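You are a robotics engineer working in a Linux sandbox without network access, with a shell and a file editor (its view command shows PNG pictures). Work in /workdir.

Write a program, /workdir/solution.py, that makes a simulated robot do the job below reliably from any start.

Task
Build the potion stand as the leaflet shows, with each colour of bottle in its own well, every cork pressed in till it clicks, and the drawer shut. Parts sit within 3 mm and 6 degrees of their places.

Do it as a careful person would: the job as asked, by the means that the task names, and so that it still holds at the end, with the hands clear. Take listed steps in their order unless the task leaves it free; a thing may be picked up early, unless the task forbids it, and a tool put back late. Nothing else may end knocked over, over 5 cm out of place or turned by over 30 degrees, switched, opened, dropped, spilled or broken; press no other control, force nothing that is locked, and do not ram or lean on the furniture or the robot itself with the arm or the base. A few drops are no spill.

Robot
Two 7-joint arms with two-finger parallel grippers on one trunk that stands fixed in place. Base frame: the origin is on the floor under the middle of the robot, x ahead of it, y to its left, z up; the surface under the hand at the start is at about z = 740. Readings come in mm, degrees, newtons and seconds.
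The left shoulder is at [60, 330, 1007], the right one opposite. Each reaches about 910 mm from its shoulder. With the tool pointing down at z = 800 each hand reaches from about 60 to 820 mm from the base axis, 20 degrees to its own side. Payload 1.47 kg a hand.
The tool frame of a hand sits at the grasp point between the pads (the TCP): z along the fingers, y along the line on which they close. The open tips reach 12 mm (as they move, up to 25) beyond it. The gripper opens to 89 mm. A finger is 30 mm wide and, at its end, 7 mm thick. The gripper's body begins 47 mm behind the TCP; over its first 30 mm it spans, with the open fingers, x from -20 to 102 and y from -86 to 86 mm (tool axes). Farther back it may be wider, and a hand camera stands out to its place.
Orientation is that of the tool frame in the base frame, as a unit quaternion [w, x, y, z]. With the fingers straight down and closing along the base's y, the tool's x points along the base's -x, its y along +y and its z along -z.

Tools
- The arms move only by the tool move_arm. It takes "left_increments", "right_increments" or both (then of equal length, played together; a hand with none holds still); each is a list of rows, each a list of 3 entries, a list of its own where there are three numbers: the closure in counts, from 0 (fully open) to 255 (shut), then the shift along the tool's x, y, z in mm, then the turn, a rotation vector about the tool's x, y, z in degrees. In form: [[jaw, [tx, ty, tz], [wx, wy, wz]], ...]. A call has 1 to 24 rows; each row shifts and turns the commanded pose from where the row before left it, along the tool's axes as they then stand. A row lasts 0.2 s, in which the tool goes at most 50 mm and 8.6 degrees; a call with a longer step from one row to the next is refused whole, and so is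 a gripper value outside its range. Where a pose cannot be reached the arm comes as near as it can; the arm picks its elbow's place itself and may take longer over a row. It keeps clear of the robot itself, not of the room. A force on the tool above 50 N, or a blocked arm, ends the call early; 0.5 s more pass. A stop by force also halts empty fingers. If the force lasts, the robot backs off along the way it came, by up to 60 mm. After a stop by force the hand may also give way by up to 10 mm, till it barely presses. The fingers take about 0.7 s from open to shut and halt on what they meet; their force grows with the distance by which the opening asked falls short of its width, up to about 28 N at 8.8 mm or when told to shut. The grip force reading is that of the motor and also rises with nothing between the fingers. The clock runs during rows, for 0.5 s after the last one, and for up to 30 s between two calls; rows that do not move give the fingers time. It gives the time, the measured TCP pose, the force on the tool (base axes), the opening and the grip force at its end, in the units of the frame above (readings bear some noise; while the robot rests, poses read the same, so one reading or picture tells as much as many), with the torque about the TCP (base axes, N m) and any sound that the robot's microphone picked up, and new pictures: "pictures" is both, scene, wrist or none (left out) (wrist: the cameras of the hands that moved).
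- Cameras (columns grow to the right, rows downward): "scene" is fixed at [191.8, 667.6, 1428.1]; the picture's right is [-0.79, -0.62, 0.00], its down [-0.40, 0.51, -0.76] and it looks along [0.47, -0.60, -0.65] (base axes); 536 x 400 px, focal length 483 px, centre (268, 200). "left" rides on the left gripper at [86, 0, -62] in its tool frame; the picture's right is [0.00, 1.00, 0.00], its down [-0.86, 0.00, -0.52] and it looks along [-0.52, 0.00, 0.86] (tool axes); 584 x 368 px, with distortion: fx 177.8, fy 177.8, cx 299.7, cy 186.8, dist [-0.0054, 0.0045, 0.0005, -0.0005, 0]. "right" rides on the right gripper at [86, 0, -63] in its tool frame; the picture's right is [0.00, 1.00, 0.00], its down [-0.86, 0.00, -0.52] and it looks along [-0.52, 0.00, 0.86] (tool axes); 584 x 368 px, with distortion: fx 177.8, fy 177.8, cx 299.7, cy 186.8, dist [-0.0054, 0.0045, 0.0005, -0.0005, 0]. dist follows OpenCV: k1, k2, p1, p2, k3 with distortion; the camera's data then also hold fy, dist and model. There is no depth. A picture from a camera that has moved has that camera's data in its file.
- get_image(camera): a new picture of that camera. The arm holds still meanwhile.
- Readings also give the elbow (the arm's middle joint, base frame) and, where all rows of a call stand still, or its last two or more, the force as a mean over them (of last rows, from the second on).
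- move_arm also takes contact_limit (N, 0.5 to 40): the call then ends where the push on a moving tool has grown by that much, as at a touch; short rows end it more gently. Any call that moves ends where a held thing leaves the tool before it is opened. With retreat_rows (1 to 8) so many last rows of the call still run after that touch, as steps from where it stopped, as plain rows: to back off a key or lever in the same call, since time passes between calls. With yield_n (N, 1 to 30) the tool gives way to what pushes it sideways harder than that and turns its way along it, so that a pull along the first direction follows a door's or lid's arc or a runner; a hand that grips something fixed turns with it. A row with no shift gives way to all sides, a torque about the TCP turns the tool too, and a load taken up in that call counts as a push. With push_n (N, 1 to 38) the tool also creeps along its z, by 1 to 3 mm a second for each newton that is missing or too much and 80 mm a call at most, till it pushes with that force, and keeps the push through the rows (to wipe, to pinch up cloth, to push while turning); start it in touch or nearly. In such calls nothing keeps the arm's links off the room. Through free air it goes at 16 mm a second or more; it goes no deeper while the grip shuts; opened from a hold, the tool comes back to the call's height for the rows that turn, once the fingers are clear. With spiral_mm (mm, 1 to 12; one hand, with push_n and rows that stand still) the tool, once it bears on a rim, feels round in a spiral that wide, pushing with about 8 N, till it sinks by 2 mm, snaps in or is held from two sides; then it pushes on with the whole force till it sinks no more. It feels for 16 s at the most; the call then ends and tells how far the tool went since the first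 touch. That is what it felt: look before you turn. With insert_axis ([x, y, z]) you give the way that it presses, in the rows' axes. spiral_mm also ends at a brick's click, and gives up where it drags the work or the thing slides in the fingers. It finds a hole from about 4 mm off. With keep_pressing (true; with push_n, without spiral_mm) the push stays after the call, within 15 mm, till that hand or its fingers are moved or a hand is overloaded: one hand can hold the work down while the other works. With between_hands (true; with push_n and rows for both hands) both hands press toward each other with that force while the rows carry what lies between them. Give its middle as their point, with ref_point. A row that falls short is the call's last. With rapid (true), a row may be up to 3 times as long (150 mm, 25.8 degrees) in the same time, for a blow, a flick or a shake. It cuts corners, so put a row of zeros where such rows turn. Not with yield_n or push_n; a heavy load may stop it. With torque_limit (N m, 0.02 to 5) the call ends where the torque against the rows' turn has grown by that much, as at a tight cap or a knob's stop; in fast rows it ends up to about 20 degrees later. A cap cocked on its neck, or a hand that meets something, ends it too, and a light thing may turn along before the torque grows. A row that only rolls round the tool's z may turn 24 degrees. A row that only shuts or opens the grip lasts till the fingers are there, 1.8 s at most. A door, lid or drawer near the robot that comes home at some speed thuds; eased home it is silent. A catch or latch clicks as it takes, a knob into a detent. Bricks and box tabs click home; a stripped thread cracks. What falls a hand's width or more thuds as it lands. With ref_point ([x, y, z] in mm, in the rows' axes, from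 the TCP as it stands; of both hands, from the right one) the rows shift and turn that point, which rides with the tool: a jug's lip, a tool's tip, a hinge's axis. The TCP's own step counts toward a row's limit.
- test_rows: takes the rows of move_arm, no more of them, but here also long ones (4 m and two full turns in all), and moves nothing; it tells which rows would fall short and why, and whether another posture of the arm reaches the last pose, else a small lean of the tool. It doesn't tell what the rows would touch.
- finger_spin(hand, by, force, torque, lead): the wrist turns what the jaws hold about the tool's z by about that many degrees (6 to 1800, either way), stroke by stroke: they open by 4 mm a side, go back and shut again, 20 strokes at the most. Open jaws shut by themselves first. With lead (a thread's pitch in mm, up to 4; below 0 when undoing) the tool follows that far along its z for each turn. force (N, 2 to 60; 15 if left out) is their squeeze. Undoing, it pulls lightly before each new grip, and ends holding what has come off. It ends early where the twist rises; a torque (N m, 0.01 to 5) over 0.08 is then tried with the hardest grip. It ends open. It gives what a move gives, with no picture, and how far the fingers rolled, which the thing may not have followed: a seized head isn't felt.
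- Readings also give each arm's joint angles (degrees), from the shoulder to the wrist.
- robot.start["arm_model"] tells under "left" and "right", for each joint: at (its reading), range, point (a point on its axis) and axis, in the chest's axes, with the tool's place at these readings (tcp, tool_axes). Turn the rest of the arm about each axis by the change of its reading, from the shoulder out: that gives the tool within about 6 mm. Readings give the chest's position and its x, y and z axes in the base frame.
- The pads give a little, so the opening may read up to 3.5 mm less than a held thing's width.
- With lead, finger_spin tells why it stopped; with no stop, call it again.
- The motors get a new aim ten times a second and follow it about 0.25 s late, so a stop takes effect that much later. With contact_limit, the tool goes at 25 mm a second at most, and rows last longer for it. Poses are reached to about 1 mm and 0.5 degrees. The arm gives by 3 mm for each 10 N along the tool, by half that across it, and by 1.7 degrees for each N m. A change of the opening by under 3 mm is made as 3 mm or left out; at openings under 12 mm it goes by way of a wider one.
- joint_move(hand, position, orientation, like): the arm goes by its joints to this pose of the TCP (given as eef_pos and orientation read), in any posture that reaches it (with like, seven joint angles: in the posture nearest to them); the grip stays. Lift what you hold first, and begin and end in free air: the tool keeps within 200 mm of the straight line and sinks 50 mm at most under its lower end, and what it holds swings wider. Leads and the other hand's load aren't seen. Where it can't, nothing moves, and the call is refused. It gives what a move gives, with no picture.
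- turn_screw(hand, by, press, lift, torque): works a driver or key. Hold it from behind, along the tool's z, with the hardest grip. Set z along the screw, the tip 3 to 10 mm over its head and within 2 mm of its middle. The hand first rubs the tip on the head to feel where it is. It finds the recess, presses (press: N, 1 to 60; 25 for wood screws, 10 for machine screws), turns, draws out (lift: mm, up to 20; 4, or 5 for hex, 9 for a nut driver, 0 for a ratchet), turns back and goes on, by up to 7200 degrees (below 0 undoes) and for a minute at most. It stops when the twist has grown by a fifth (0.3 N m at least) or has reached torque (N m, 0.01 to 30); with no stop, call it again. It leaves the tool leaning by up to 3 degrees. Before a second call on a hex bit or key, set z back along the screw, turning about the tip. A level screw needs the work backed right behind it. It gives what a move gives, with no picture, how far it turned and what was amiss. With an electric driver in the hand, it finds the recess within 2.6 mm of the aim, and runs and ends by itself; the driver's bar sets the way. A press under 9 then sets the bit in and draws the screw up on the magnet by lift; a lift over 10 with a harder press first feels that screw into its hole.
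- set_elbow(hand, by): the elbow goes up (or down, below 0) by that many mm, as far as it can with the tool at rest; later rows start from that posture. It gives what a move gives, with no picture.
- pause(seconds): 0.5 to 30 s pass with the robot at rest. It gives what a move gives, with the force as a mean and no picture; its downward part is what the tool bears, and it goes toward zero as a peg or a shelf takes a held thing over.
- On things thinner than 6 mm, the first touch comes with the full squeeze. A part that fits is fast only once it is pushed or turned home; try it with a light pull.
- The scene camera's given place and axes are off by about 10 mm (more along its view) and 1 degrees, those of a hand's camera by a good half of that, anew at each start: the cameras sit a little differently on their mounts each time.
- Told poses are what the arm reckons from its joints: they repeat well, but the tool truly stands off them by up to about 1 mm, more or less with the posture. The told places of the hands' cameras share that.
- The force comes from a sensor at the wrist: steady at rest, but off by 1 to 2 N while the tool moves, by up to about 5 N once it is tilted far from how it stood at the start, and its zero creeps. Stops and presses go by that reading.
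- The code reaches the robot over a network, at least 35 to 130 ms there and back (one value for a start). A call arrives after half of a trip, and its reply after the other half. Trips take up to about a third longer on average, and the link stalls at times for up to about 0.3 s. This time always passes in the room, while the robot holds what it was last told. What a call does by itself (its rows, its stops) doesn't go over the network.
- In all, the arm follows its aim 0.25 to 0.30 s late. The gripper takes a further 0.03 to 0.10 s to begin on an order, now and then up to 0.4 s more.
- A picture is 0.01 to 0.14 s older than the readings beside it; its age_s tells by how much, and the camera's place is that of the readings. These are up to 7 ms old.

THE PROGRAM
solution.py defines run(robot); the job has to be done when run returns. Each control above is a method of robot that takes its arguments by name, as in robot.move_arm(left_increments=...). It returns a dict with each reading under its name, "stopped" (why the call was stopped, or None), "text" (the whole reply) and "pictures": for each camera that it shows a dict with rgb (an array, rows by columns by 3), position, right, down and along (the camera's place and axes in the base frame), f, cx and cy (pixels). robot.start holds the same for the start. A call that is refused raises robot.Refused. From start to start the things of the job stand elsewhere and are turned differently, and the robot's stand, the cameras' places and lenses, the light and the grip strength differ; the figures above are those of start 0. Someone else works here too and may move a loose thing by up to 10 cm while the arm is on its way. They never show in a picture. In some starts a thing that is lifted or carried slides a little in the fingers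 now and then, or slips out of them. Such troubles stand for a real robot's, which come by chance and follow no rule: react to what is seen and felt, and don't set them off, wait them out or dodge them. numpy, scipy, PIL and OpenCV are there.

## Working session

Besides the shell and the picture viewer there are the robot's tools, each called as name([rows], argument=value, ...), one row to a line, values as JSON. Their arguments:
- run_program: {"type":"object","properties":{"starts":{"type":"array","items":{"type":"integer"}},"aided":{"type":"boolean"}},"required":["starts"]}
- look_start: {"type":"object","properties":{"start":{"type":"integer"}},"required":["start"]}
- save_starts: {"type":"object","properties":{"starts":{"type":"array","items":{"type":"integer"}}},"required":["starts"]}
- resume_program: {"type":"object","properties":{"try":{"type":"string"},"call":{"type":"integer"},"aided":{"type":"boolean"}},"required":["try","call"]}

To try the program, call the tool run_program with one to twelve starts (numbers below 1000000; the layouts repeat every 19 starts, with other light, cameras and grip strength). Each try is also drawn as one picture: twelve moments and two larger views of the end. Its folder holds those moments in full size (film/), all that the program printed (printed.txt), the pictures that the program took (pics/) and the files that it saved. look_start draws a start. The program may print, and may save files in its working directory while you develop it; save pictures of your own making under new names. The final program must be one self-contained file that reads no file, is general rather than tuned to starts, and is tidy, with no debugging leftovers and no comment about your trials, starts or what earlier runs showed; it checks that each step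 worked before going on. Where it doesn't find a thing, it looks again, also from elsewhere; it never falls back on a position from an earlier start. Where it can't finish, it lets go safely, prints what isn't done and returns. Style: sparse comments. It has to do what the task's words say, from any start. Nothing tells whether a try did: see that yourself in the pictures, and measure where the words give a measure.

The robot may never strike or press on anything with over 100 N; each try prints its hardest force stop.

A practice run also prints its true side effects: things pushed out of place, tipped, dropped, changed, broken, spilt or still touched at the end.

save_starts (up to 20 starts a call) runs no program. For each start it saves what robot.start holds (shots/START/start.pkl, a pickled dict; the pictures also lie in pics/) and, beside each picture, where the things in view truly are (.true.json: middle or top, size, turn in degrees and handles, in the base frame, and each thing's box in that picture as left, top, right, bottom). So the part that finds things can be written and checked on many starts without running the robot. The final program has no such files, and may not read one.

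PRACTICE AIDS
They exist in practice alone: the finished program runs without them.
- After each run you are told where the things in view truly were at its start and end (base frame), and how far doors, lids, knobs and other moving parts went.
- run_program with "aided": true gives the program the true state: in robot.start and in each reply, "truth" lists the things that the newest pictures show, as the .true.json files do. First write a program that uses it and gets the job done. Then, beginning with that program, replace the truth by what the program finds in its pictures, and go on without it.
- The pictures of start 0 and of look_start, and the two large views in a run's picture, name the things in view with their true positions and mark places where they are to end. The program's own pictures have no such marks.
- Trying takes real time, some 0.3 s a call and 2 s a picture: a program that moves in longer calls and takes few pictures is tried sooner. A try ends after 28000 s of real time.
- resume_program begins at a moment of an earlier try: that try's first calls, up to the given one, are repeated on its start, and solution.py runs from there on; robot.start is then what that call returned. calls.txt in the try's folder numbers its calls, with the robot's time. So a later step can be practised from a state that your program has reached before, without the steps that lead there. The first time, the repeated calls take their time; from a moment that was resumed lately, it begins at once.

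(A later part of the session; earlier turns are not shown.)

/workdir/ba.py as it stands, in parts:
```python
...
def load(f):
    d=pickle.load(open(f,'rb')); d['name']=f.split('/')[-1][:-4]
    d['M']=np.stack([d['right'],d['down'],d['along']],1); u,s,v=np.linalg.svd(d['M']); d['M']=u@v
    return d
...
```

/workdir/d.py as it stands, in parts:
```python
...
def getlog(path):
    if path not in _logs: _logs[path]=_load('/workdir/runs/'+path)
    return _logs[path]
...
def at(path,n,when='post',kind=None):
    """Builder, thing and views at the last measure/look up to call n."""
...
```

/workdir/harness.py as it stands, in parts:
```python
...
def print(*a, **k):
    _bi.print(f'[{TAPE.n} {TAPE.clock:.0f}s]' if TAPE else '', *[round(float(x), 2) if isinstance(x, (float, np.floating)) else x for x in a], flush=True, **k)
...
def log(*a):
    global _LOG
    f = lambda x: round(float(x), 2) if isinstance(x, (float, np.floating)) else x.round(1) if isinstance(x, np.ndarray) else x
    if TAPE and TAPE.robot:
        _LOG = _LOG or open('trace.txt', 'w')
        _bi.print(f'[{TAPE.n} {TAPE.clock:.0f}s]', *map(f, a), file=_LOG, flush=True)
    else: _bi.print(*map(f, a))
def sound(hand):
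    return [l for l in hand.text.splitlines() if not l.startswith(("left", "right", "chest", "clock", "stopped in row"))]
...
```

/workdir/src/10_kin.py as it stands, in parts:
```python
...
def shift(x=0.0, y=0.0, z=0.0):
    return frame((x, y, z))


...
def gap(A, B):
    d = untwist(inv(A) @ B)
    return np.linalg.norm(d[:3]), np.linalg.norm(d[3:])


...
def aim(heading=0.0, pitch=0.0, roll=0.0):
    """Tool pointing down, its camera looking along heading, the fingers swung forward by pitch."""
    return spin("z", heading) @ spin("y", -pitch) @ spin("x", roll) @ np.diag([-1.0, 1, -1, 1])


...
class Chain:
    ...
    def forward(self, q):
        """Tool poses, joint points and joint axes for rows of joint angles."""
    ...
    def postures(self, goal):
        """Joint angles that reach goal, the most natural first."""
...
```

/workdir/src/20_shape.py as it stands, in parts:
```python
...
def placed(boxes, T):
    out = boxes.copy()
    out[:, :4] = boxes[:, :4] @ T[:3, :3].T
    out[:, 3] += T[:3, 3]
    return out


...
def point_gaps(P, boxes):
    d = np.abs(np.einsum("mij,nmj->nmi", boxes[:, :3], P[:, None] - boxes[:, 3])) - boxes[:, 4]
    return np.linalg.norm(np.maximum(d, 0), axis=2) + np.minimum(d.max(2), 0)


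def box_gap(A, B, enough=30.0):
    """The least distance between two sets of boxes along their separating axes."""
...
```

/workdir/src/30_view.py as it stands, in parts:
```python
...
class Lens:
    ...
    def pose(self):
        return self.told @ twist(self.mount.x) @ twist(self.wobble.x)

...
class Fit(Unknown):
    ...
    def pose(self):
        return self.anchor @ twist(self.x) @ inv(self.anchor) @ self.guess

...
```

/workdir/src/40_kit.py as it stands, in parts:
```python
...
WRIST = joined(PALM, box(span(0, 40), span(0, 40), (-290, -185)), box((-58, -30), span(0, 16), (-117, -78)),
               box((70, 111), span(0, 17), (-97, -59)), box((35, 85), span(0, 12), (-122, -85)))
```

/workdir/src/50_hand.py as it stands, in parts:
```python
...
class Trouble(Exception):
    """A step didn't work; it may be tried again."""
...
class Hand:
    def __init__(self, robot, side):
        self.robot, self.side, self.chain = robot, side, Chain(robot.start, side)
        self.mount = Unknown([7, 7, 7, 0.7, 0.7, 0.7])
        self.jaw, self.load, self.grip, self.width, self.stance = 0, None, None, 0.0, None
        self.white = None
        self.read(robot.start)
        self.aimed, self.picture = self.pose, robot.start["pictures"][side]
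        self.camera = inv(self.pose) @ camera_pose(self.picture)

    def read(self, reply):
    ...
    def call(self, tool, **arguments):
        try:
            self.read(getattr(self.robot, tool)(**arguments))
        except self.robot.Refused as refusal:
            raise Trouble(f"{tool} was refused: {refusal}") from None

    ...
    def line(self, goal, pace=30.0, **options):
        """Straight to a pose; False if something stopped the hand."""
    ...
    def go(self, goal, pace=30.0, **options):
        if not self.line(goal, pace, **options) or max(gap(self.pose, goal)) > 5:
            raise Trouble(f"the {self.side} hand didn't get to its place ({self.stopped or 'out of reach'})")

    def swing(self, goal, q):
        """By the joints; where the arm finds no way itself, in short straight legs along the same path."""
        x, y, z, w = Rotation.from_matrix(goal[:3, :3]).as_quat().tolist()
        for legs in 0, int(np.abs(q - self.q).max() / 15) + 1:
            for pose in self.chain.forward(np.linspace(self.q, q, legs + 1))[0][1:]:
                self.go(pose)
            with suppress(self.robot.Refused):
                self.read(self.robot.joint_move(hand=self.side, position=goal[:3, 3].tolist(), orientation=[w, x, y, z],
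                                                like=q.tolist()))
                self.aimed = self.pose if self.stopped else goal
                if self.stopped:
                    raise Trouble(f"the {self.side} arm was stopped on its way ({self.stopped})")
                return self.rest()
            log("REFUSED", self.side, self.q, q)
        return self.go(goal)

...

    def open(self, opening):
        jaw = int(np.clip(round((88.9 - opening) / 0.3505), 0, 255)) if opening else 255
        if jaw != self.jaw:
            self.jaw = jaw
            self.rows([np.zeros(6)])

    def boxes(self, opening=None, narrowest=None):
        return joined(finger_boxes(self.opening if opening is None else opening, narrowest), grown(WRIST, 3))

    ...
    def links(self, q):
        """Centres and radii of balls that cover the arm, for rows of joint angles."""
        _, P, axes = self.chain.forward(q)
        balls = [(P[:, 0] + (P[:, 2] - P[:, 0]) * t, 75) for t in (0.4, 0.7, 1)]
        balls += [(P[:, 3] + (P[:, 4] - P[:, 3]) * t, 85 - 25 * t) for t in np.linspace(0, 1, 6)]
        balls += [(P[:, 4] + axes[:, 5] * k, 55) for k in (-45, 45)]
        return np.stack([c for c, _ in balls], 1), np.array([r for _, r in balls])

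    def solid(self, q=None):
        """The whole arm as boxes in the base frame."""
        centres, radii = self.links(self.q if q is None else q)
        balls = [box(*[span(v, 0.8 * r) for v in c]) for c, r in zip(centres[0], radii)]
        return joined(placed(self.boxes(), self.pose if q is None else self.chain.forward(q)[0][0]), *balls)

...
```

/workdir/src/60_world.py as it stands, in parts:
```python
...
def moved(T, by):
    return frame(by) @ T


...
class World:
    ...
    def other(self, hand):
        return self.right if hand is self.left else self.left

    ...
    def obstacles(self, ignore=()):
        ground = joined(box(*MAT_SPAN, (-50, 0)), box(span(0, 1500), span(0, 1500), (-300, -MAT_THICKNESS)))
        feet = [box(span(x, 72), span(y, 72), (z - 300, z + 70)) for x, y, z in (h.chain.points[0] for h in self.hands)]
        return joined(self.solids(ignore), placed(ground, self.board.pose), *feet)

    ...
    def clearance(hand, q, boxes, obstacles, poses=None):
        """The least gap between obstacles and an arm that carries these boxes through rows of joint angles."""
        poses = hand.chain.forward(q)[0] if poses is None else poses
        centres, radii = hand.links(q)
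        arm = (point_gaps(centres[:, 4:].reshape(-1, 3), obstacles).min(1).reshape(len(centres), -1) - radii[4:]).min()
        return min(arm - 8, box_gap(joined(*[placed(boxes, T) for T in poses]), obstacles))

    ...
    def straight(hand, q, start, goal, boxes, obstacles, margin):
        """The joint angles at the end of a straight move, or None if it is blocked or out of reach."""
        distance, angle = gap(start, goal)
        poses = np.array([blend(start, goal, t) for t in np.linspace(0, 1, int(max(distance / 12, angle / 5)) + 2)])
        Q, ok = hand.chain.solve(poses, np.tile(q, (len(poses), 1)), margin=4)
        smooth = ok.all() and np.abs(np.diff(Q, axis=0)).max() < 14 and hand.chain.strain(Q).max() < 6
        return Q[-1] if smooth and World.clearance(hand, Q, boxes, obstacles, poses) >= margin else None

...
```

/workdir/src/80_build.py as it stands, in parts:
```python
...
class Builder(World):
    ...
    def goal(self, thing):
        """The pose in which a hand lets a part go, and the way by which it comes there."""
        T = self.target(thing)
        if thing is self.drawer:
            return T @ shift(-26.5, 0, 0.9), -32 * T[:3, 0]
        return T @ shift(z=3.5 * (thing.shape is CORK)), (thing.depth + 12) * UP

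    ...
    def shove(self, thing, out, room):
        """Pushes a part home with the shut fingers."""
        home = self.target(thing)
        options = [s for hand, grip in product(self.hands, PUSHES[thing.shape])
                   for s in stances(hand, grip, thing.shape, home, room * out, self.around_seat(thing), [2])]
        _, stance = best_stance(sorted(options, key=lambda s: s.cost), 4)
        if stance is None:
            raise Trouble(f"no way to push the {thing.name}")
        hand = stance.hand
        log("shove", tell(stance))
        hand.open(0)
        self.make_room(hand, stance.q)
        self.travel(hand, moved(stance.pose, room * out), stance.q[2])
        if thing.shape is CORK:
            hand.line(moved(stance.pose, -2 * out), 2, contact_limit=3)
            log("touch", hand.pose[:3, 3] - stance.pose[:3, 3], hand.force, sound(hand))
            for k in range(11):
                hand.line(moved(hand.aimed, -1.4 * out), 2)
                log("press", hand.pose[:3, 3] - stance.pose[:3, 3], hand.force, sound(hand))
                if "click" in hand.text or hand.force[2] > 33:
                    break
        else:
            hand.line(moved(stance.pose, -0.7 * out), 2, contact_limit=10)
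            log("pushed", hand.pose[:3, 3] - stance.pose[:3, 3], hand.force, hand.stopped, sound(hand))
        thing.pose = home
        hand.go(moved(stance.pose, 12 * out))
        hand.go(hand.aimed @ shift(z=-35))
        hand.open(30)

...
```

```bash
cd /workdir && cat > t27.py <<'EOF'
exec(open('d.py').read())
rows=pickle.load(open('jm.pkl','rb')); out=[]
for r in rows:
    if r['path']<'016': continue
    L=getlog(r['path'])
    last=next(L[k][2] for k in range(r['n']-1,0,-1) if isinstance(L[k][2],dict) and 'left_opening' in L[k][2])
    if not(last[r['s']+'_grasp_force']>10 and last[r['s']+'_opening']>1): continue
    b,t,V=at(r['path'],r['n']); h=getattr(b,r['s']); h.opening=last[r['s']+'_opening']
    Q=np.linspace(r['q0'],r['q1'],30); T,P,A=h.chain.forward(Q)
    held=min([t for t in b.parts if not t.lost],key=lambda t:np.linalg.norm(t.pose[:3,3]-h.pose[:3,3]))
    ob=b.obstacles([held]); 
    g=[box_gap(placed(h.boxes(),x),ob,200) for x in T]
    oo=b.other(h).solid(r['qo']); go=min(box_gap(placed(h.boxes(),x),oo,200) for x in T)
    c,rad=h.links(Q); arm=(point_gaps(c[:,3:].reshape(-1,3),oo).min(1).reshape(30,-1)-rad[3:]).min()
    own=[min(point_gaps(c[i,:7],placed(WRIST[3:],T[i])).min(1)-rad[:7]) for i in range(30)]
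    tilt=np.degrees(np.arccos(np.clip(-T[:,2,2],-1,1)))
    if not r['ok'] or tilt.max()>35: out.append((r['ok'],r['path'][2:3]+r['path'][-1],r['n'],*[int(round(x)) for x in(T[0,2,3],T[-1,2,3],np.linalg.norm(T[0,:3,3]-T[-1,:3,3]),g[0],min(g),g[-1],go,arm,min(own),gap(T[0],T[-1])[1],tilt.max(),r['dev'])],'cam',T[[0,15,-1],2,0].round(1)))
_bi.print('ok run n z0 z1 dist g0 gmin g1 hand-other arm-other own turn tilt dev')
for o in sorted(out,key=lambda o:o[0]): _bi.print(*o)
EOF
python t27.py
```

```text
ok run n z0 z1 dist g0 gmin g1 hand-other arm-other own turn tilt dev
False 64 367 869 1048 287 76 19 139 191 266 196 41 45 47 cam [0.7 0.6 0.7]
False 71 384 809 979 341 36 28 64 200 322 199 19 46 15 cam [0.7 0.5 0.7]
False 71 428 810 979 439 31 31 63 100 157 168 23 47 86 cam [0.7 0.7 0.7]
False 71 468 851 985 252 64 24 44 200 348 169 118 49 82 cam [ 0.7 -0.1 -0.7]
False 71 480 985 985 1 44 -13 44 200 242 131 0 57 121 cam [-0.7 -0.7 -0.7]
False 71 626 942 982 84 55 32 36 156 143 174 86 63 50 cam [0.3 0.8 0.9]
False 71 883 845 836 224 71 37 59 200 490 135 79 45 38 cam [ 0.7  0.3 -0.2]
False 71 890 837 946 269 60 20 50 173 262 199 55 45 43 cam [-0.2 -0.6 -0.7]
False 73 385 929 978 415 144 38 63 123 348 174 88 52 108 cam [-0.6 -0.8 -0.7]
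False 73 439 921 1048 331 99 21 135 107 180 139 117 47 79 cam [ 0.7 -0.2  0.7]
False 73 629 801 1115 486 27 24 163 175 248 170 157 51 76 cam [ 0.7 -0.  -0.7]
False 74 327 809 1018 267 24 24 58 200 314 149 2 62 118 cam [0.7 0.9 0.7]
False 74 337 1019 1018 1 58 52 58 200 406 149 0 64 74 cam [0.7 0.9 0.7]
False 74 408 892 929 263 107 70 82 102 299 191 39 45 37 cam [0.2 0.6 0.7]
False 74 478 801 986 294 27 24 44 80 210 158 129 45 30 cam [ 0.7 -0.  -0.7]
False 74 629 802 982 310 27 27 33 175 263 193 170 60 23 cam [-0.5  0.1  0.9]
True 64 330 810 992 192 25 25 71 200 295 186 22 64 20 cam [0.7 0.9 0.9]
True 64 332 991 1019 188 70 52 58 200 366 149 22 64 13 cam [0.9 0.8 0.7]
True 64 375 869 988 241 76 76 190 200 472 196 87 45 36 cam [0.7 0.6 0.4]
True 71 394 978 979 2 62 62 64 200 305 201 0 45 0 cam [0.7 0.7 0.7]
True 71 435 978 979 1 62 62 63 200 493 168 0 45 0 cam [0.7 0.7 0.7]
True 71 624 802 941 237 27 23 55 155 234 208 85 48 33 cam [-0.5 -0.2  0.3]
True 71 633 982 982 1 36 33 36 200 143 174 0 60 6 cam [0.9 0.9 0.9]
True 71 757 851 942 289 71 25 48 143 211 130 102 60 67 cam [-0.5  0.3  0.9]
True 71 895 945 946 1 49 49 50 172 260 207 0 45 2 cam [-0.7 -0.7 -0.7]
True 71 1046 802 946 191 28 23 38 200 320 142 92 45 27 cam [ 0.7 -0.  -0.7]
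True 73 383 846 929 176 78 57 145 200 421 124 88 45 75 cam [ 0.7 -0.  -0.6]
True 73 392 979 978 1 63 63 63 123 349 173 0 45 0 cam [-0.7 -0.7 -0.7]
True 73 456 1048 1048 1 135 135 135 106 179 161 0 45 0 cam [0.7 0.7 0.7]
True 73 495 802 985 252 25 25 45 101 152 162 164 45 18 cam [ 0.7 -0.  -0.7]
True 73 646 1116 1115 1 163 163 163 175 247 184 0 45 1 cam [-0.7 -0.7 -0.7]
True 73 788 852 946 175 35 35 45 124 210 187 108 45 80 cam [ 0.7  0.2 -0.7]
True 73 927 802 946 291 22 22 51 107 144 205 110 45 40 cam [ 0.7  0.1 -0.7]
True 74 404 859 827 93 70 47 47 200 413 133 56 45 29 cam [ 0.7  0.3 -0. ]
True 74 414 929 929 1 82 77 82 98 299 191 0 45 6 cam [0.7 0.7 0.7]
True 74 449 845 928 460 77 34 92 169 258 130 107 45 39 cam [ 0.7 -0.1 -0.7]
True 74 496 985 986 2 43 43 44 92 234 204 0 45 1 cam [-0.7 -0.7 -0.7]
True 74 639 982 982 1 34 30 33 200 421 193 0 60 4 cam [0.9 0.9 0.9]
True 74 773 802 942 380 27 26 40 200 277 136 90 60 53 cam [-0.5  0.3  0.9]
True 74 903 802 942 186 22 20 42 73 179 112 92 60 75 cam [ 0.5 -0.3 -0.9]
True 74 1058 912 1006 221 61 31 79 200 266 201 171 45 34 cam [ 0.7  0.  -0.7]
```

```bash
cd /workdir && python - <<'EOF'
p='src/50_hand.py'; s=open(p).read()
old=s[s.index("    def swing(self"):s.index("    def open(self")]
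new='''    def swing(self, goal, q, halvings=4):
        """By the joints; where the arm finds no way, by halves, and the shortest of them straight."""
        x, y, z, w = Rotation.from_matrix(goal[:3, :3]).as_quat().tolist()
        try:
            self.read(self.robot.joint_move(hand=self.side, position=goal[:3, 3].tolist(), orientation=[w, x, y, z],
                                            like=q.tolist()))
        except self.robot.Refused:
            log("REFUSED", self.side, halvings, self.q, q)
            if not halvings or np.abs(q - self.q).max() < 12:
                return self.go(goal)
            middle = (self.q + q) / 2
            self.swing(self.chain.forward(middle)[0][0], middle, halvings - 1)
            return self.swing(goal, q, halvings - 1)
        self.aimed = self.pose if self.stopped else goal
        if self.stopped:
            raise Trouble(f"the {self.side} arm was stopped on its way ({self.stopped})")
        return self.call("pause", seconds=0.5)

    def press(self, way, most):
        """Pushes ever harder along a way, giving to the sides, till it clicks; then draws back. Says if it clicked."""
        R, sunk, idle, clicked = self.aimed[:3, :3], np.zeros(3), self.force, False
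        push, aside = 0.0, np.zeros(3)
        while not clicked and not self.stopped and push < most - 1 and sunk @ way < 55:
            step = way * min(3.5, (most - push) / 2) + np.clip(0.2 * aside, -1, 1)
            self.rows([np.r_[step @ R, 0, 0, 0]])
            push, sunk, clicked = (idle - self.force) @ way, sunk + step, "click" in self.text
            aside = self.force - idle + push * way
            log("press", self.pose[:3, 3] - self.aimed[:3, 3], self.force, sound(self))
        self.rows([np.r_[-sunk @ R / 8, 0, 0, 0]] * 8)
        self.aimed = self.pose
        return clicked

'''
s=s.replace(old,new).replace('self.jaw, self.load, self.grip, self.width, self.stance = 0, None, None, 0.0, None','self.jaw, self.load, self.grip, self.width = 0, None, None, 0.0')
open(p,'w').write(s)
p='src/80_build.py'; s=open(p).read()
old=s[s.index('            log("touch"'):s.index("        else:\n            hand.line(moved(stance.pose, -0.7")]
new='''            log("touch", hand.pose[:3, 3] - stance.pose[:3, 3], hand.force, sound(hand))
            hand.press(-out, 46)
'''
s=s.replace(old,new)
open(p,'w').write(s)
EOF
grep -n "rest()" src/*.py; python - <<'EOF'
exec(open('d.py').read())
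L=getlog('017_start2')
for n in range(22,31):
    nm,k,r=L[n]; _bi.print(n,nm,k.get('hand',k.get('camera')),r.get('left_eef_pos'),r.get('left_joint angles'),r.get('right_eef_pos'))
b,t,V=at('017_start2',30)
h=b.left; x,y,z=h.chain.points[0]; pose=shift(x+260,y*1.2,z+60)@aim(-30)
_bi.print(h.chain.points[0],h.pose,h.q, b.right.pose[:3,3],b.right.q, h.chain.postures(pose))
ob=b.obstacles(); 
for q in h.chain.postures(pose)[:3]: _bi.print(b.clearance(h,q,h.boxes(),ob),b.clearance(h,q,h.boxes(),b.right.solid()))
_bi.print(b.clearance(h,h.q,h.boxes(),ob),b.clearance(h,h.q,h.boxes(),b.right.solid()))
EOF
```

```text
22 joint_move right [429.1, 60.0, 895.8] [51.3, 40.7, -26.2, 76.9, -163.5, -74.4, -12.3] [320.3, -396.3, 1067.1]
23 pause None [429.1, 60.0, 895.8] [51.3, 40.7, -26.2, 76.9, -163.5, -74.4, -12.3] [320.4, -396.3, 1067.2]
24 joint_move left [545.2, -276.7, 1028.5] [54.2, 35.0, -12.3, 82.5, -79.9, -4.8, -68.0] [320.3, -396.2, 1067.2]
25 pause None [546.0, -276.6, 1029.2] [54.3, 35.0, -12.5, 82.4, -80.1, -4.8, -67.7] [320.4, -396.3, 1067.2]
26 joint_move left [342.4, -183.0, 895.5] [58.1, 29.1, 0.7, 88.7, 7.0, 66.6, -125.2] [320.3, -396.2, 1067.2]
27 pause None [342.8, -182.9, 895.9] [58.1, 29.1, 0.7, 88.6, 6.9, 66.6, -125.2] [320.4, -396.3, 1067.2]
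28 get_image left None None None
29 move_arm None [342.6, -263.5, 896.2] [60.6, 46.8, 2.9, 59.7, 4.7, 77.9, -122.8] [320.3, -396.3, 1067.1]
30 get_image left None None None
[  59.87  329.92 1007.  ] [[  -0.99    0.08   -0.14  342.6 ]
 [   0.08    1.      0.01 -263.5 ]
 [   0.14    0.     -0.99  896.2 ]
 [   0.      0.      0.      1.  ]] [  60.6   46.8    2.9   59.7    4.7   77.9 -122.8] [ 320.4 -396.3 1067.2] [-15.3 -41.5   0.7 135.6   0.5  85.9 135.1] [[ -14.21  -41.52   -0.01  135.65   -0.     85.86  135.76]
 [ 105.18  -96.42  -29.72  125.8   -49.94  139.93 -143.52]
 [ 128.1  -105.36  -17.28  121.71  -47.89  157.29 -122.81]
 [ -66.98  -16.71   40.75  113.11 -169.    -79.88  -59.42]
 [  38.59  -16.72  -40.83  113.1   169.    -79.89  -29.09]]
30.0 30.0
30.0 30.0
30.0 30.0
30.0 21.49825254483524
```

```bash
cd /workdir && ls && wc -l src/*.py harness.py && cat mk.sh
```

```text
__pycache__
ba.py
cal4.pkl
cal8.pkl
d.py
dev.py
devcfg.json
dims.pkl
f1.py
f2.py
f3.py
f4.py
f5.py
harness.py
jm.pkl
kitp.py
lib0.py
mk.sh
mont.py
off.py
pics
raw.py
runs
shots
show.py
solution.py
src
start0
starts.pkl
t1.py
t10.py
t11.py
t12.py
t13.py
t14.py
t15.py
t16.py
t17.py
t18.py
t19.py
t2.py
t20.py
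t21.py
t22.py
t23.py
t24.py
t25.py
t26.py
t27.py
t3.py
t4.py
t5.py
t6.py
t7.py
t8.py
t9.py
tr.sh
v
x0.py
  141 src/10_kin.py
  137 src/20_shape.py
  228 src/30_view.py
  141 src/40_kit.py
  134 src/50_hand.py
  205 src/60_world.py
  168 src/70_find.py
  113 src/75_plan.py
  526 src/80_build.py
   92 harness.py
 1885 total
#!/bin/sh
cd /workdir; if [ "$1" = final ]; then cat src/*.py | grep -v '^ *log(' > solution.py; else cat src/*.py harness.py > solution.py; [ -n "$1" ] && echo "{\"try\":\"$1\",\"call\":$2}" > devcfg.json; fi; python -m py_compile solution.py
```

```bash
cd /workdir && cat src/50_hand.py src/60_world.py
```

```text
# ---------------------------------------------------------------- the hands

class Trouble(Exception):
    """A step didn't work; it may be tried again."""


class Dropped(Trouble):
    pass


class Hand:
    def __init__(self, robot, side):
        self.robot, self.side, self.chain = robot, side, Chain(robot.start, side)
        self.mount = Unknown([7, 7, 7, 0.7, 0.7, 0.7])
        self.jaw, self.load, self.grip, self.width = 0, None, None, 0.0
        self.white = None
        self.read(robot.start)
        self.aimed, self.picture = self.pose, robot.start["pictures"][side]
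        self.camera = inv(self.pose) @ camera_pose(self.picture)

    def read(self, reply):
        w, x, y, z = reply[self.side + "_orientation"]
        self.pose = frame(reply[self.side + "_eef_pos"], Rotation.from_quat([x, y, z, w]).as_matrix())
        self.q = np.array(reply[self.side + "_joint angles"], float)
        self.force = np.array(reply[self.side + "_wrist_force"], float)
        self.opening = reply[self.side + "_opening"]
        self.stopped, self.text = reply["stopped"], reply["text"]
        if self.load:
            if self.opening < max(self.width - 4.5, 0.3 * self.width):
                thing = self.let_go()
                thing.lost = True
                raise Dropped(f"the {thing.name} slipped out of the {self.side} hand")
            self.load.pose = self.pose @ self.grip

    def call(self, tool, **arguments):
        try:
            self.read(getattr(self.robot, tool)(**arguments))
        except self.robot.Refused as refusal:
            raise Trouble(f"{tool} was refused: {refusal}") from None

    def take(self, thing):
        self.load, self.grip, self.width = thing, inv(self.pose) @ thing.pose, self.opening

    def let_go(self):
        thing, self.load = self.load, None
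        return thing

    def rows(self, steps, **options):
        rows = [[self.jaw, s[:3].tolist(), s[3:].tolist()] for s in steps]
        self.call("move_arm", **{self.side + "_increments": rows}, **options)

    def line(self, goal, pace=30.0, **options):
        """Straight to a pose; False if something stopped the hand."""
        start = self.aimed
        distance, angle = gap(start, goal)
        n = int(max(distance / pace, angle / 7)) + 1
        poses = [blend(start, goal, i / n) for i in range(n + 1)]
        steps = [untwist(inv(a) @ b) for a, b in zip(poses, poses[1:])]
        for i in range(0, n, 24):
            self.aimed = poses[min(n, i + 24)]
            self.rows(steps[i:i + 24], **options)
            if self.stopped:
                way = goal[:3, 3] - start[:3, 3]
                self.aimed = blend(start, goal, (self.pose[:3, 3] - start[:3, 3]) @ way / (way @ way + 1e-9))
                break
        self.aimed = blend(self.aimed, self.pose, 1 if max(gap(self.aimed, self.pose)) > 4 else 0.2)
        return not self.stopped

    def go(self, goal, pace=30.0, **options):
        if not self.line(goal, pace, **options) or max(gap(self.pose, goal)) > 5:
            raise Trouble(f"the {self.side} hand didn't get to its place ({self.stopped or 'out of reach'})")

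    def swing(self, goal, q, halvings=4):
        """By the joints; where the arm finds no way, by halves, and the shortest of them straight."""
        x, y, z, w = Rotation.from_matrix(goal[:3, :3]).as_quat().tolist()
        try:
            self.read(self.robot.joint_move(hand=self.side, position=goal[:3, 3].tolist(), orientation=[w, x, y, z],
                                            like=q.tolist()))
        except self.robot.Refused:
            log("REFUSED", self.side, halvings, self.q, q)
            if not halvings or np.abs(q - self.q).max() < 12:
                return self.go(goal)
            middle = (self.q + q) / 2
            self.swing(self.chain.forward(middle)[0][0], middle, halvings - 1)
            return self.swing(goal, q, halvings - 1)
        self.aimed = self.pose if self.stopped else goal
        if self.stopped:
            raise Trouble(f"the {self.side} arm was stopped on its way ({self.stopped})")
        return self.call("pause", seconds=0.5)

    def press(self, way, most):
        """Pushes ever harder along a way, giving to the sides, till it clicks; then draws back. Says if it clicked."""
        R, sunk, idle, clicked = self.aimed[:3, :3], np.zeros(3), self.force, False
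        push, aside = 0.0, np.zeros(3)
        while not clicked and not self.stopped and push < most - 1 and sunk @ way < 55:
            step = way * min(3.5, (most - push) / 2) + np.clip(0.2 * aside, -1, 1)
            self.rows([np.r_[step @ R, 0, 0, 0]])
            push, sunk, clicked = (idle - self.force) @ way, sunk + step, "click" in self.text
            aside = self.force - idle + push * way
            log("press", self.pose[:3, 3] - self.aimed[:3, 3], self.force, sound(self))
        self.rows([np.r_[-sunk @ R / 8, 0, 0, 0]] * 8)
        self.aimed = self.pose
        return clicked

    def open(self, opening):
        jaw = int(np.clip(round((88.9 - opening) / 0.3505), 0, 255)) if opening else 255
        if jaw != self.jaw:
            self.jaw = jaw
            self.rows([np.zeros(6)])

    def boxes(self, opening=None, narrowest=None):
        return joined(finger_boxes(self.opening if opening is None else opening, narrowest), grown(WRIST, 3))

    def loaded(self):
        return joined(self.boxes(), *([placed(self.load.shape.boxes, self.grip)] if self.load else []))

    def links(self, q):
        """Centres and radii of balls that cover the arm, for rows of joint angles."""
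        _, P, axes = self.chain.forward(q)
        balls = [(P[:, 0] + (P[:, 2] - P[:, 0]) * t, 75) for t in (0.4, 0.7, 1)]
        balls += [(P[:, 3] + (P[:, 4] - P[:, 3]) * t, 85 - 25 * t) for t in np.linspace(0, 1, 6)]
        balls += [(P[:, 4] + axes[:, 5] * k, 55) for k in (-45, 45)]
        return np.stack([c for c, _ in balls], 1), np.array([r for _, r in balls])

    def solid(self, q=None):
        """The whole arm as boxes in the base frame."""
        centres, radii = self.links(self.q if q is None else q)
        balls = [box(*[span(v, 0.8 * r) for v in c]) for c, r in zip(centres[0], radii)]
        return joined(placed(self.boxes(), self.pose if q is None else self.chain.forward(q)[0][0]), *balls)

    def own_blockers(self, pose):
        return placed(joined(grown(finger_boxes(self.opening), 1.2), PALM), pose)


# ---------------------------------------------------------------- the work place, and moving about in it

UP = np.array([0.0, 0.0, 1.0])
LIFTS = ((0, 0, 0), (0, 0, 50), (0, 0, 110), (-70, 0, 60), (-40, 0, 180), (-110, 0, 250))


def moved(T, by):
    return frame(by) @ T


def patch(x, y, step, z=0.0):
    """A level grid of points."""
    lines = [np.linspace(a, b, int((b - a) / step) + 1) for a, b in (x, y)]
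    return np.stack(np.meshgrid(*lines, [z], indexing="ij"), -1).reshape(-1, 3)


class Thing:
    """A part; its seat is its pose in the finished stand, where it mates with its hosts over some depth."""

    def __init__(self, name, shape, tint=None, seat=np.eye(4), hosts=(), depth=0.0):
        self.name, self.shape, self.tint = name, shape, tint
        self.seat, self.hosts, self.depth = seat, hosts, depth
        self.pose, self.lost, self.placed, self.done = None, True, False, False

    def boxes(self):
        return placed(self.shape.boxes, self.pose)


class World:
    def __init__(self, robot):
        self.robot = robot
        self.left, self.right = self.hands = Hand(robot, "left"), Hand(robot, "right")
        self.board = Thing("board", BOARD)
        self.things = [self.board]

    def other(self, hand):
        return self.right if hand is self.left else self.left

    def height(self, p):
        """The height of the mat or the table under a point."""
        x, y, _ = carry(inv(self.board.pose), p)
        (x0, x1), (y0, y1) = MAT_SPAN
        return self.board.pose[2, 3] - (0 if x0 < x < x1 and y0 < y < y1 else MAT_THICKNESS)

    def solids(self, ignore=()):
        return joined(*[t.boxes() for t in self.things if not t.lost and t not in ignore])

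    def obstacles(self, ignore=()):
        ground = joined(box(*MAT_SPAN, (-50, 0)), box(span(0, 1500), span(0, 1500), (-300, -MAT_THICKNESS)))
        feet = [box(span(x, 72), span(y, 72), (z - 300, z + 70)) for x, y, z in (h.chain.points[0] for h in self.hands)]
        return joined(self.solids(ignore), placed(ground, self.board.pose), *feet)

    @staticmethod
    def clearance(hand, q, boxes, obstacles, poses=None):
        """The least gap between obstacles and an arm that carries these boxes through rows of joint angles."""
        poses = hand.chain.forward(q)[0] if poses is None else poses
        centres, radii = hand.links(q)
        arm = (point_gaps(centres[:, 4:].reshape(-1, 3), obstacles).min(1).reshape(len(centres), -1) - radii[4:]).min()
        return min(arm - 8, box_gap(joined(*[placed(boxes, T) for T in poses]), obstacles))

    @staticmethod
    def straight(hand, q, start, goal, boxes, obstacles, margin):
        """The joint angles at the end of a straight move, or None if it is blocked or out of reach."""
        distance, angle = gap(start, goal)
        poses = np.array([blend(start, goal, t) for t in np.linspace(0, 1, int(max(distance / 12, angle / 5)) + 2)])
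        Q, ok = hand.chain.solve(poses, np.tile(q, (len(poses), 1)), margin=4)
        smooth = ok.all() and np.abs(np.diff(Q, axis=0)).max() < 14 and hand.chain.strain(Q).max() < 6
        return Q[-1] if smooth and World.clearance(hand, Q, boxes, obstacles, poses) >= margin else None

    def swings(self, hand, q0, q1, boxes, obstacles):
        """The stops of a clear move by the joints, or None."""
        Q = np.linspace(q0, q1, int(np.abs(q1 - q0).max() / 3) + 2)
        poses = hand.chain.forward(Q)[0]
        if self.clearance(hand, Q, boxes, obstacles, poses) < 18:
            return None
        for n in (1, 2, 3, 4):
            cuts = np.linspace(0, len(Q) - 1, n + 1).astype(int)
            legs = [poses[a:b + 1, :3, 3] for a, b in zip(cuts, cuts[1:])]
            if all(np.linalg.norm(p - np.linspace(p[0], p[-1], len(p)), axis=1).max() < 130
                   and p[:, 2].min() > min(p[0, 2], p[-1, 2]) - 25 for p in legs):
                return [(poses[i], Q[i]) for i in cuts[1:]]
        return None

    def route(self, hand, goal, q):
        """Legs to a pose: straight ones have no joint angles."""
        boxes = hand.loaded()
        obstacles = joined(self.obstacles([hand.load]), grown(self.other(hand).solid(), 4))
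        ends = [(hand.pose, hand.q), (goal, q)]
        margins = [min(4, self.clearance(hand, at, boxes, obstacles, [T]) - 0.5) for T, at in ends]
        if gap(hand.pose, goal)[0] < 150 and np.abs(q - hand.q).max() < 30:
            if self.straight(hand, hand.q, hand.pose, goal, boxes, obstacles, min(margins)) is not None:
                return [(goal, None)]

        @cache
        def raised(end, lift):
            T, at = ends[end]
            return self.straight(hand, at, T, moved(T, lift), boxes, obstacles, margins[end]) if any(lift) else at

        for detour, (a, b) in product((0, 120, 240), sorted(product(LIFTS, LIFTS), key=lambda p: np.abs(p).sum())):
            stops = [raised(0, a), raised(1, b)]
            if stops[0] is None or stops[1] is None:
                continue
            if detour:
                middle = np.mean(stops, axis=0)
                high, ok = hand.chain.solve(moved(hand.chain.forward(middle)[0][0], (-detour / 4, 0, detour)), middle)
                stops.insert(1, high[0])
            legs = [self.swings(hand, p, r, boxes, obstacles) for p, r in zip(stops, stops[1:])]
            if None not in legs:
                legs = sum(legs, [])
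                legs[-1] = moved(goal, b), stops[-1]
                return [(moved(hand.pose, a), None)] * any(a) + legs + [(goal, None)] * any(b)
        return None

    def travel(self, hand, goal, q=None, may_park=True):
        for q in hand.chain.postures(goal)[:3] if q is None else [q]:
            legs = self.route(hand, goal, q)
            if legs is None and may_park:
                self.park(self.other(hand))
                legs = self.route(hand, goal, q)
            if legs is not None:
                for pose, at in legs:
                    hand.go(pose) if at is None else hand.swing(pose, at)
                return
        raise Trouble(f"no clear way for the {hand.side} hand")

    def make_room(self, hand, q):
        """Parks the other arm if it is near this one at any of these rows of joint angles."""
        other = self.other(hand)
        if self.clearance(hand, np.array(q), hand.loaded(), other.solid()) < 12:
            self.park(other)

    def park(self, hand):
        x, y, z = hand.chain.points[0]
        pose = shift(x + 260, y * 1.2, z + 60) @ aim(-np.sign(y) * 30)
        if gap(hand.pose, pose)[0] > 10:
            self.travel(hand, pose, may_park=False)

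    def lens(self, hand, pose, other_q=None):
        blockers = joined(hand.own_blockers(pose), self.other(hand).solid(other_q))
        return Lens(hand.picture, pose @ hand.camera, hand.mount, blockers)

    def look(self, hand):
        picture = self.robot.get_image(camera=hand.side)["pictures"][hand.side]
        view = View(picture, hand.mount, joined(hand.own_blockers(hand.pose), grown(self.other(hand).solid(), 1)))
        P = carry(self.board.pose, patch((-190, 110), span(0, 350), 20))
        u, v = np.rint(view.project(P[view.shows(P + UP, self.solids())])).astype(int).T
        if hand.white is None or len(u) > 150:
            hand.white = np.median(view.image[v, u] if len(u) > 20 else view.image.reshape(-1, 3), 0)
        view.white = hand.white
        return view

    def reachable(self, hand, pose, margin=20.0, obstacles=None):
        """Joint angles for an empty hand at a pose, clear of everything; else None."""
        obstacles = self.obstacles() if obstacles is None else obstacles
        if box_gap(placed(hand.boxes(), pose), obstacles) >= margin:
            for q in hand.chain.postures(pose)[:3]:
                if hand.chain.strain(q) < 4 and self.clearance(hand, q, hand.boxes(), obstacles) >= margin:
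                    return q
        return None

    @staticmethod
    def viewpoints(hand, point, obstacles, margin):
        """Poses within reach from which a hand's camera has a point in the free part of its picture."""
        poses = [frame(point) @ aim(heading, slope) @ spin("z", roll) @ shift(z=-distance) @ spin("y", aside)
                 @ frame(-hand.camera[:3, 3]) for heading, slope, roll, distance, aside in
                 product(range(0, 360, 24), (35, 55, 72), (0, 90, 180, 270), (140, 185, 250), (0, 22))]
        return [T for T in poses if 280 < np.linalg.norm(carry(T, (0, 0, -279)) - hand.chain.points[0]) < 690
                and T[2, 2] < -0.2 and box_gap(placed(hand.boxes(), T), obstacles, margin) >= margin]

    def survey(self, points, times=2.0):
        """Yields views from above till each of these points on the table has been seen well enough."""
        low, high = points.min(0), points.max(0)
        places = patch((low[0] - 40, high[0]), (low[1], high[1]), 75, self.board.pose[2, 3])
        options = []
        for hand, p, height, swung in product(self.hands, places, (150, 215), (-60, 0, 60)):
            x, y, _ = p - hand.chain.points[0]
            pose = frame(p + height * UP) @ aim(np.degrees(np.arctan2(y, x)) + swung, -8)
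            if 280 < np.hypot(x, y) < 720 and box_gap(placed(hand.boxes(), pose), self.solids()) > 20:
                lens = Lens(hand.picture, pose @ hand.camera, hand.mount, hand.own_blockers(pose))
                eye = lens.pose[:3, 3]
                near = np.clip((400 - np.linalg.norm(points - eye, axis=1)) / 160, 0, 1)
                near[near > 0] *= lens.shows(points[near > 0] + 8 * UP, self.solids(), 12)
                options.append((hand, pose, eye, near))
        need, hand = np.full(len(points), times), None

        def gain(option):
            return np.minimum(option[3], need).mean() * (1 if option[0] is hand else 0.6)

        while options and need.mean() > 0.03 * times:
            options.sort(key=gain)
            if gain(options[-1]) < 0.012:
                break
            mover, pose, eye, near = options.pop()
            q = self.reachable(mover, pose)
            if q is not None:
                if hand not in (None, mover):
                    self.park(hand)
                hand = mover
                with suppress(Trouble):
                    self.travel(hand, pose, q)
                    need = np.maximum(need - near, 0)
                    options = [o for o in options if np.linalg.norm(o[2] - eye) > 70]
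                    yield self.look(hand)
```

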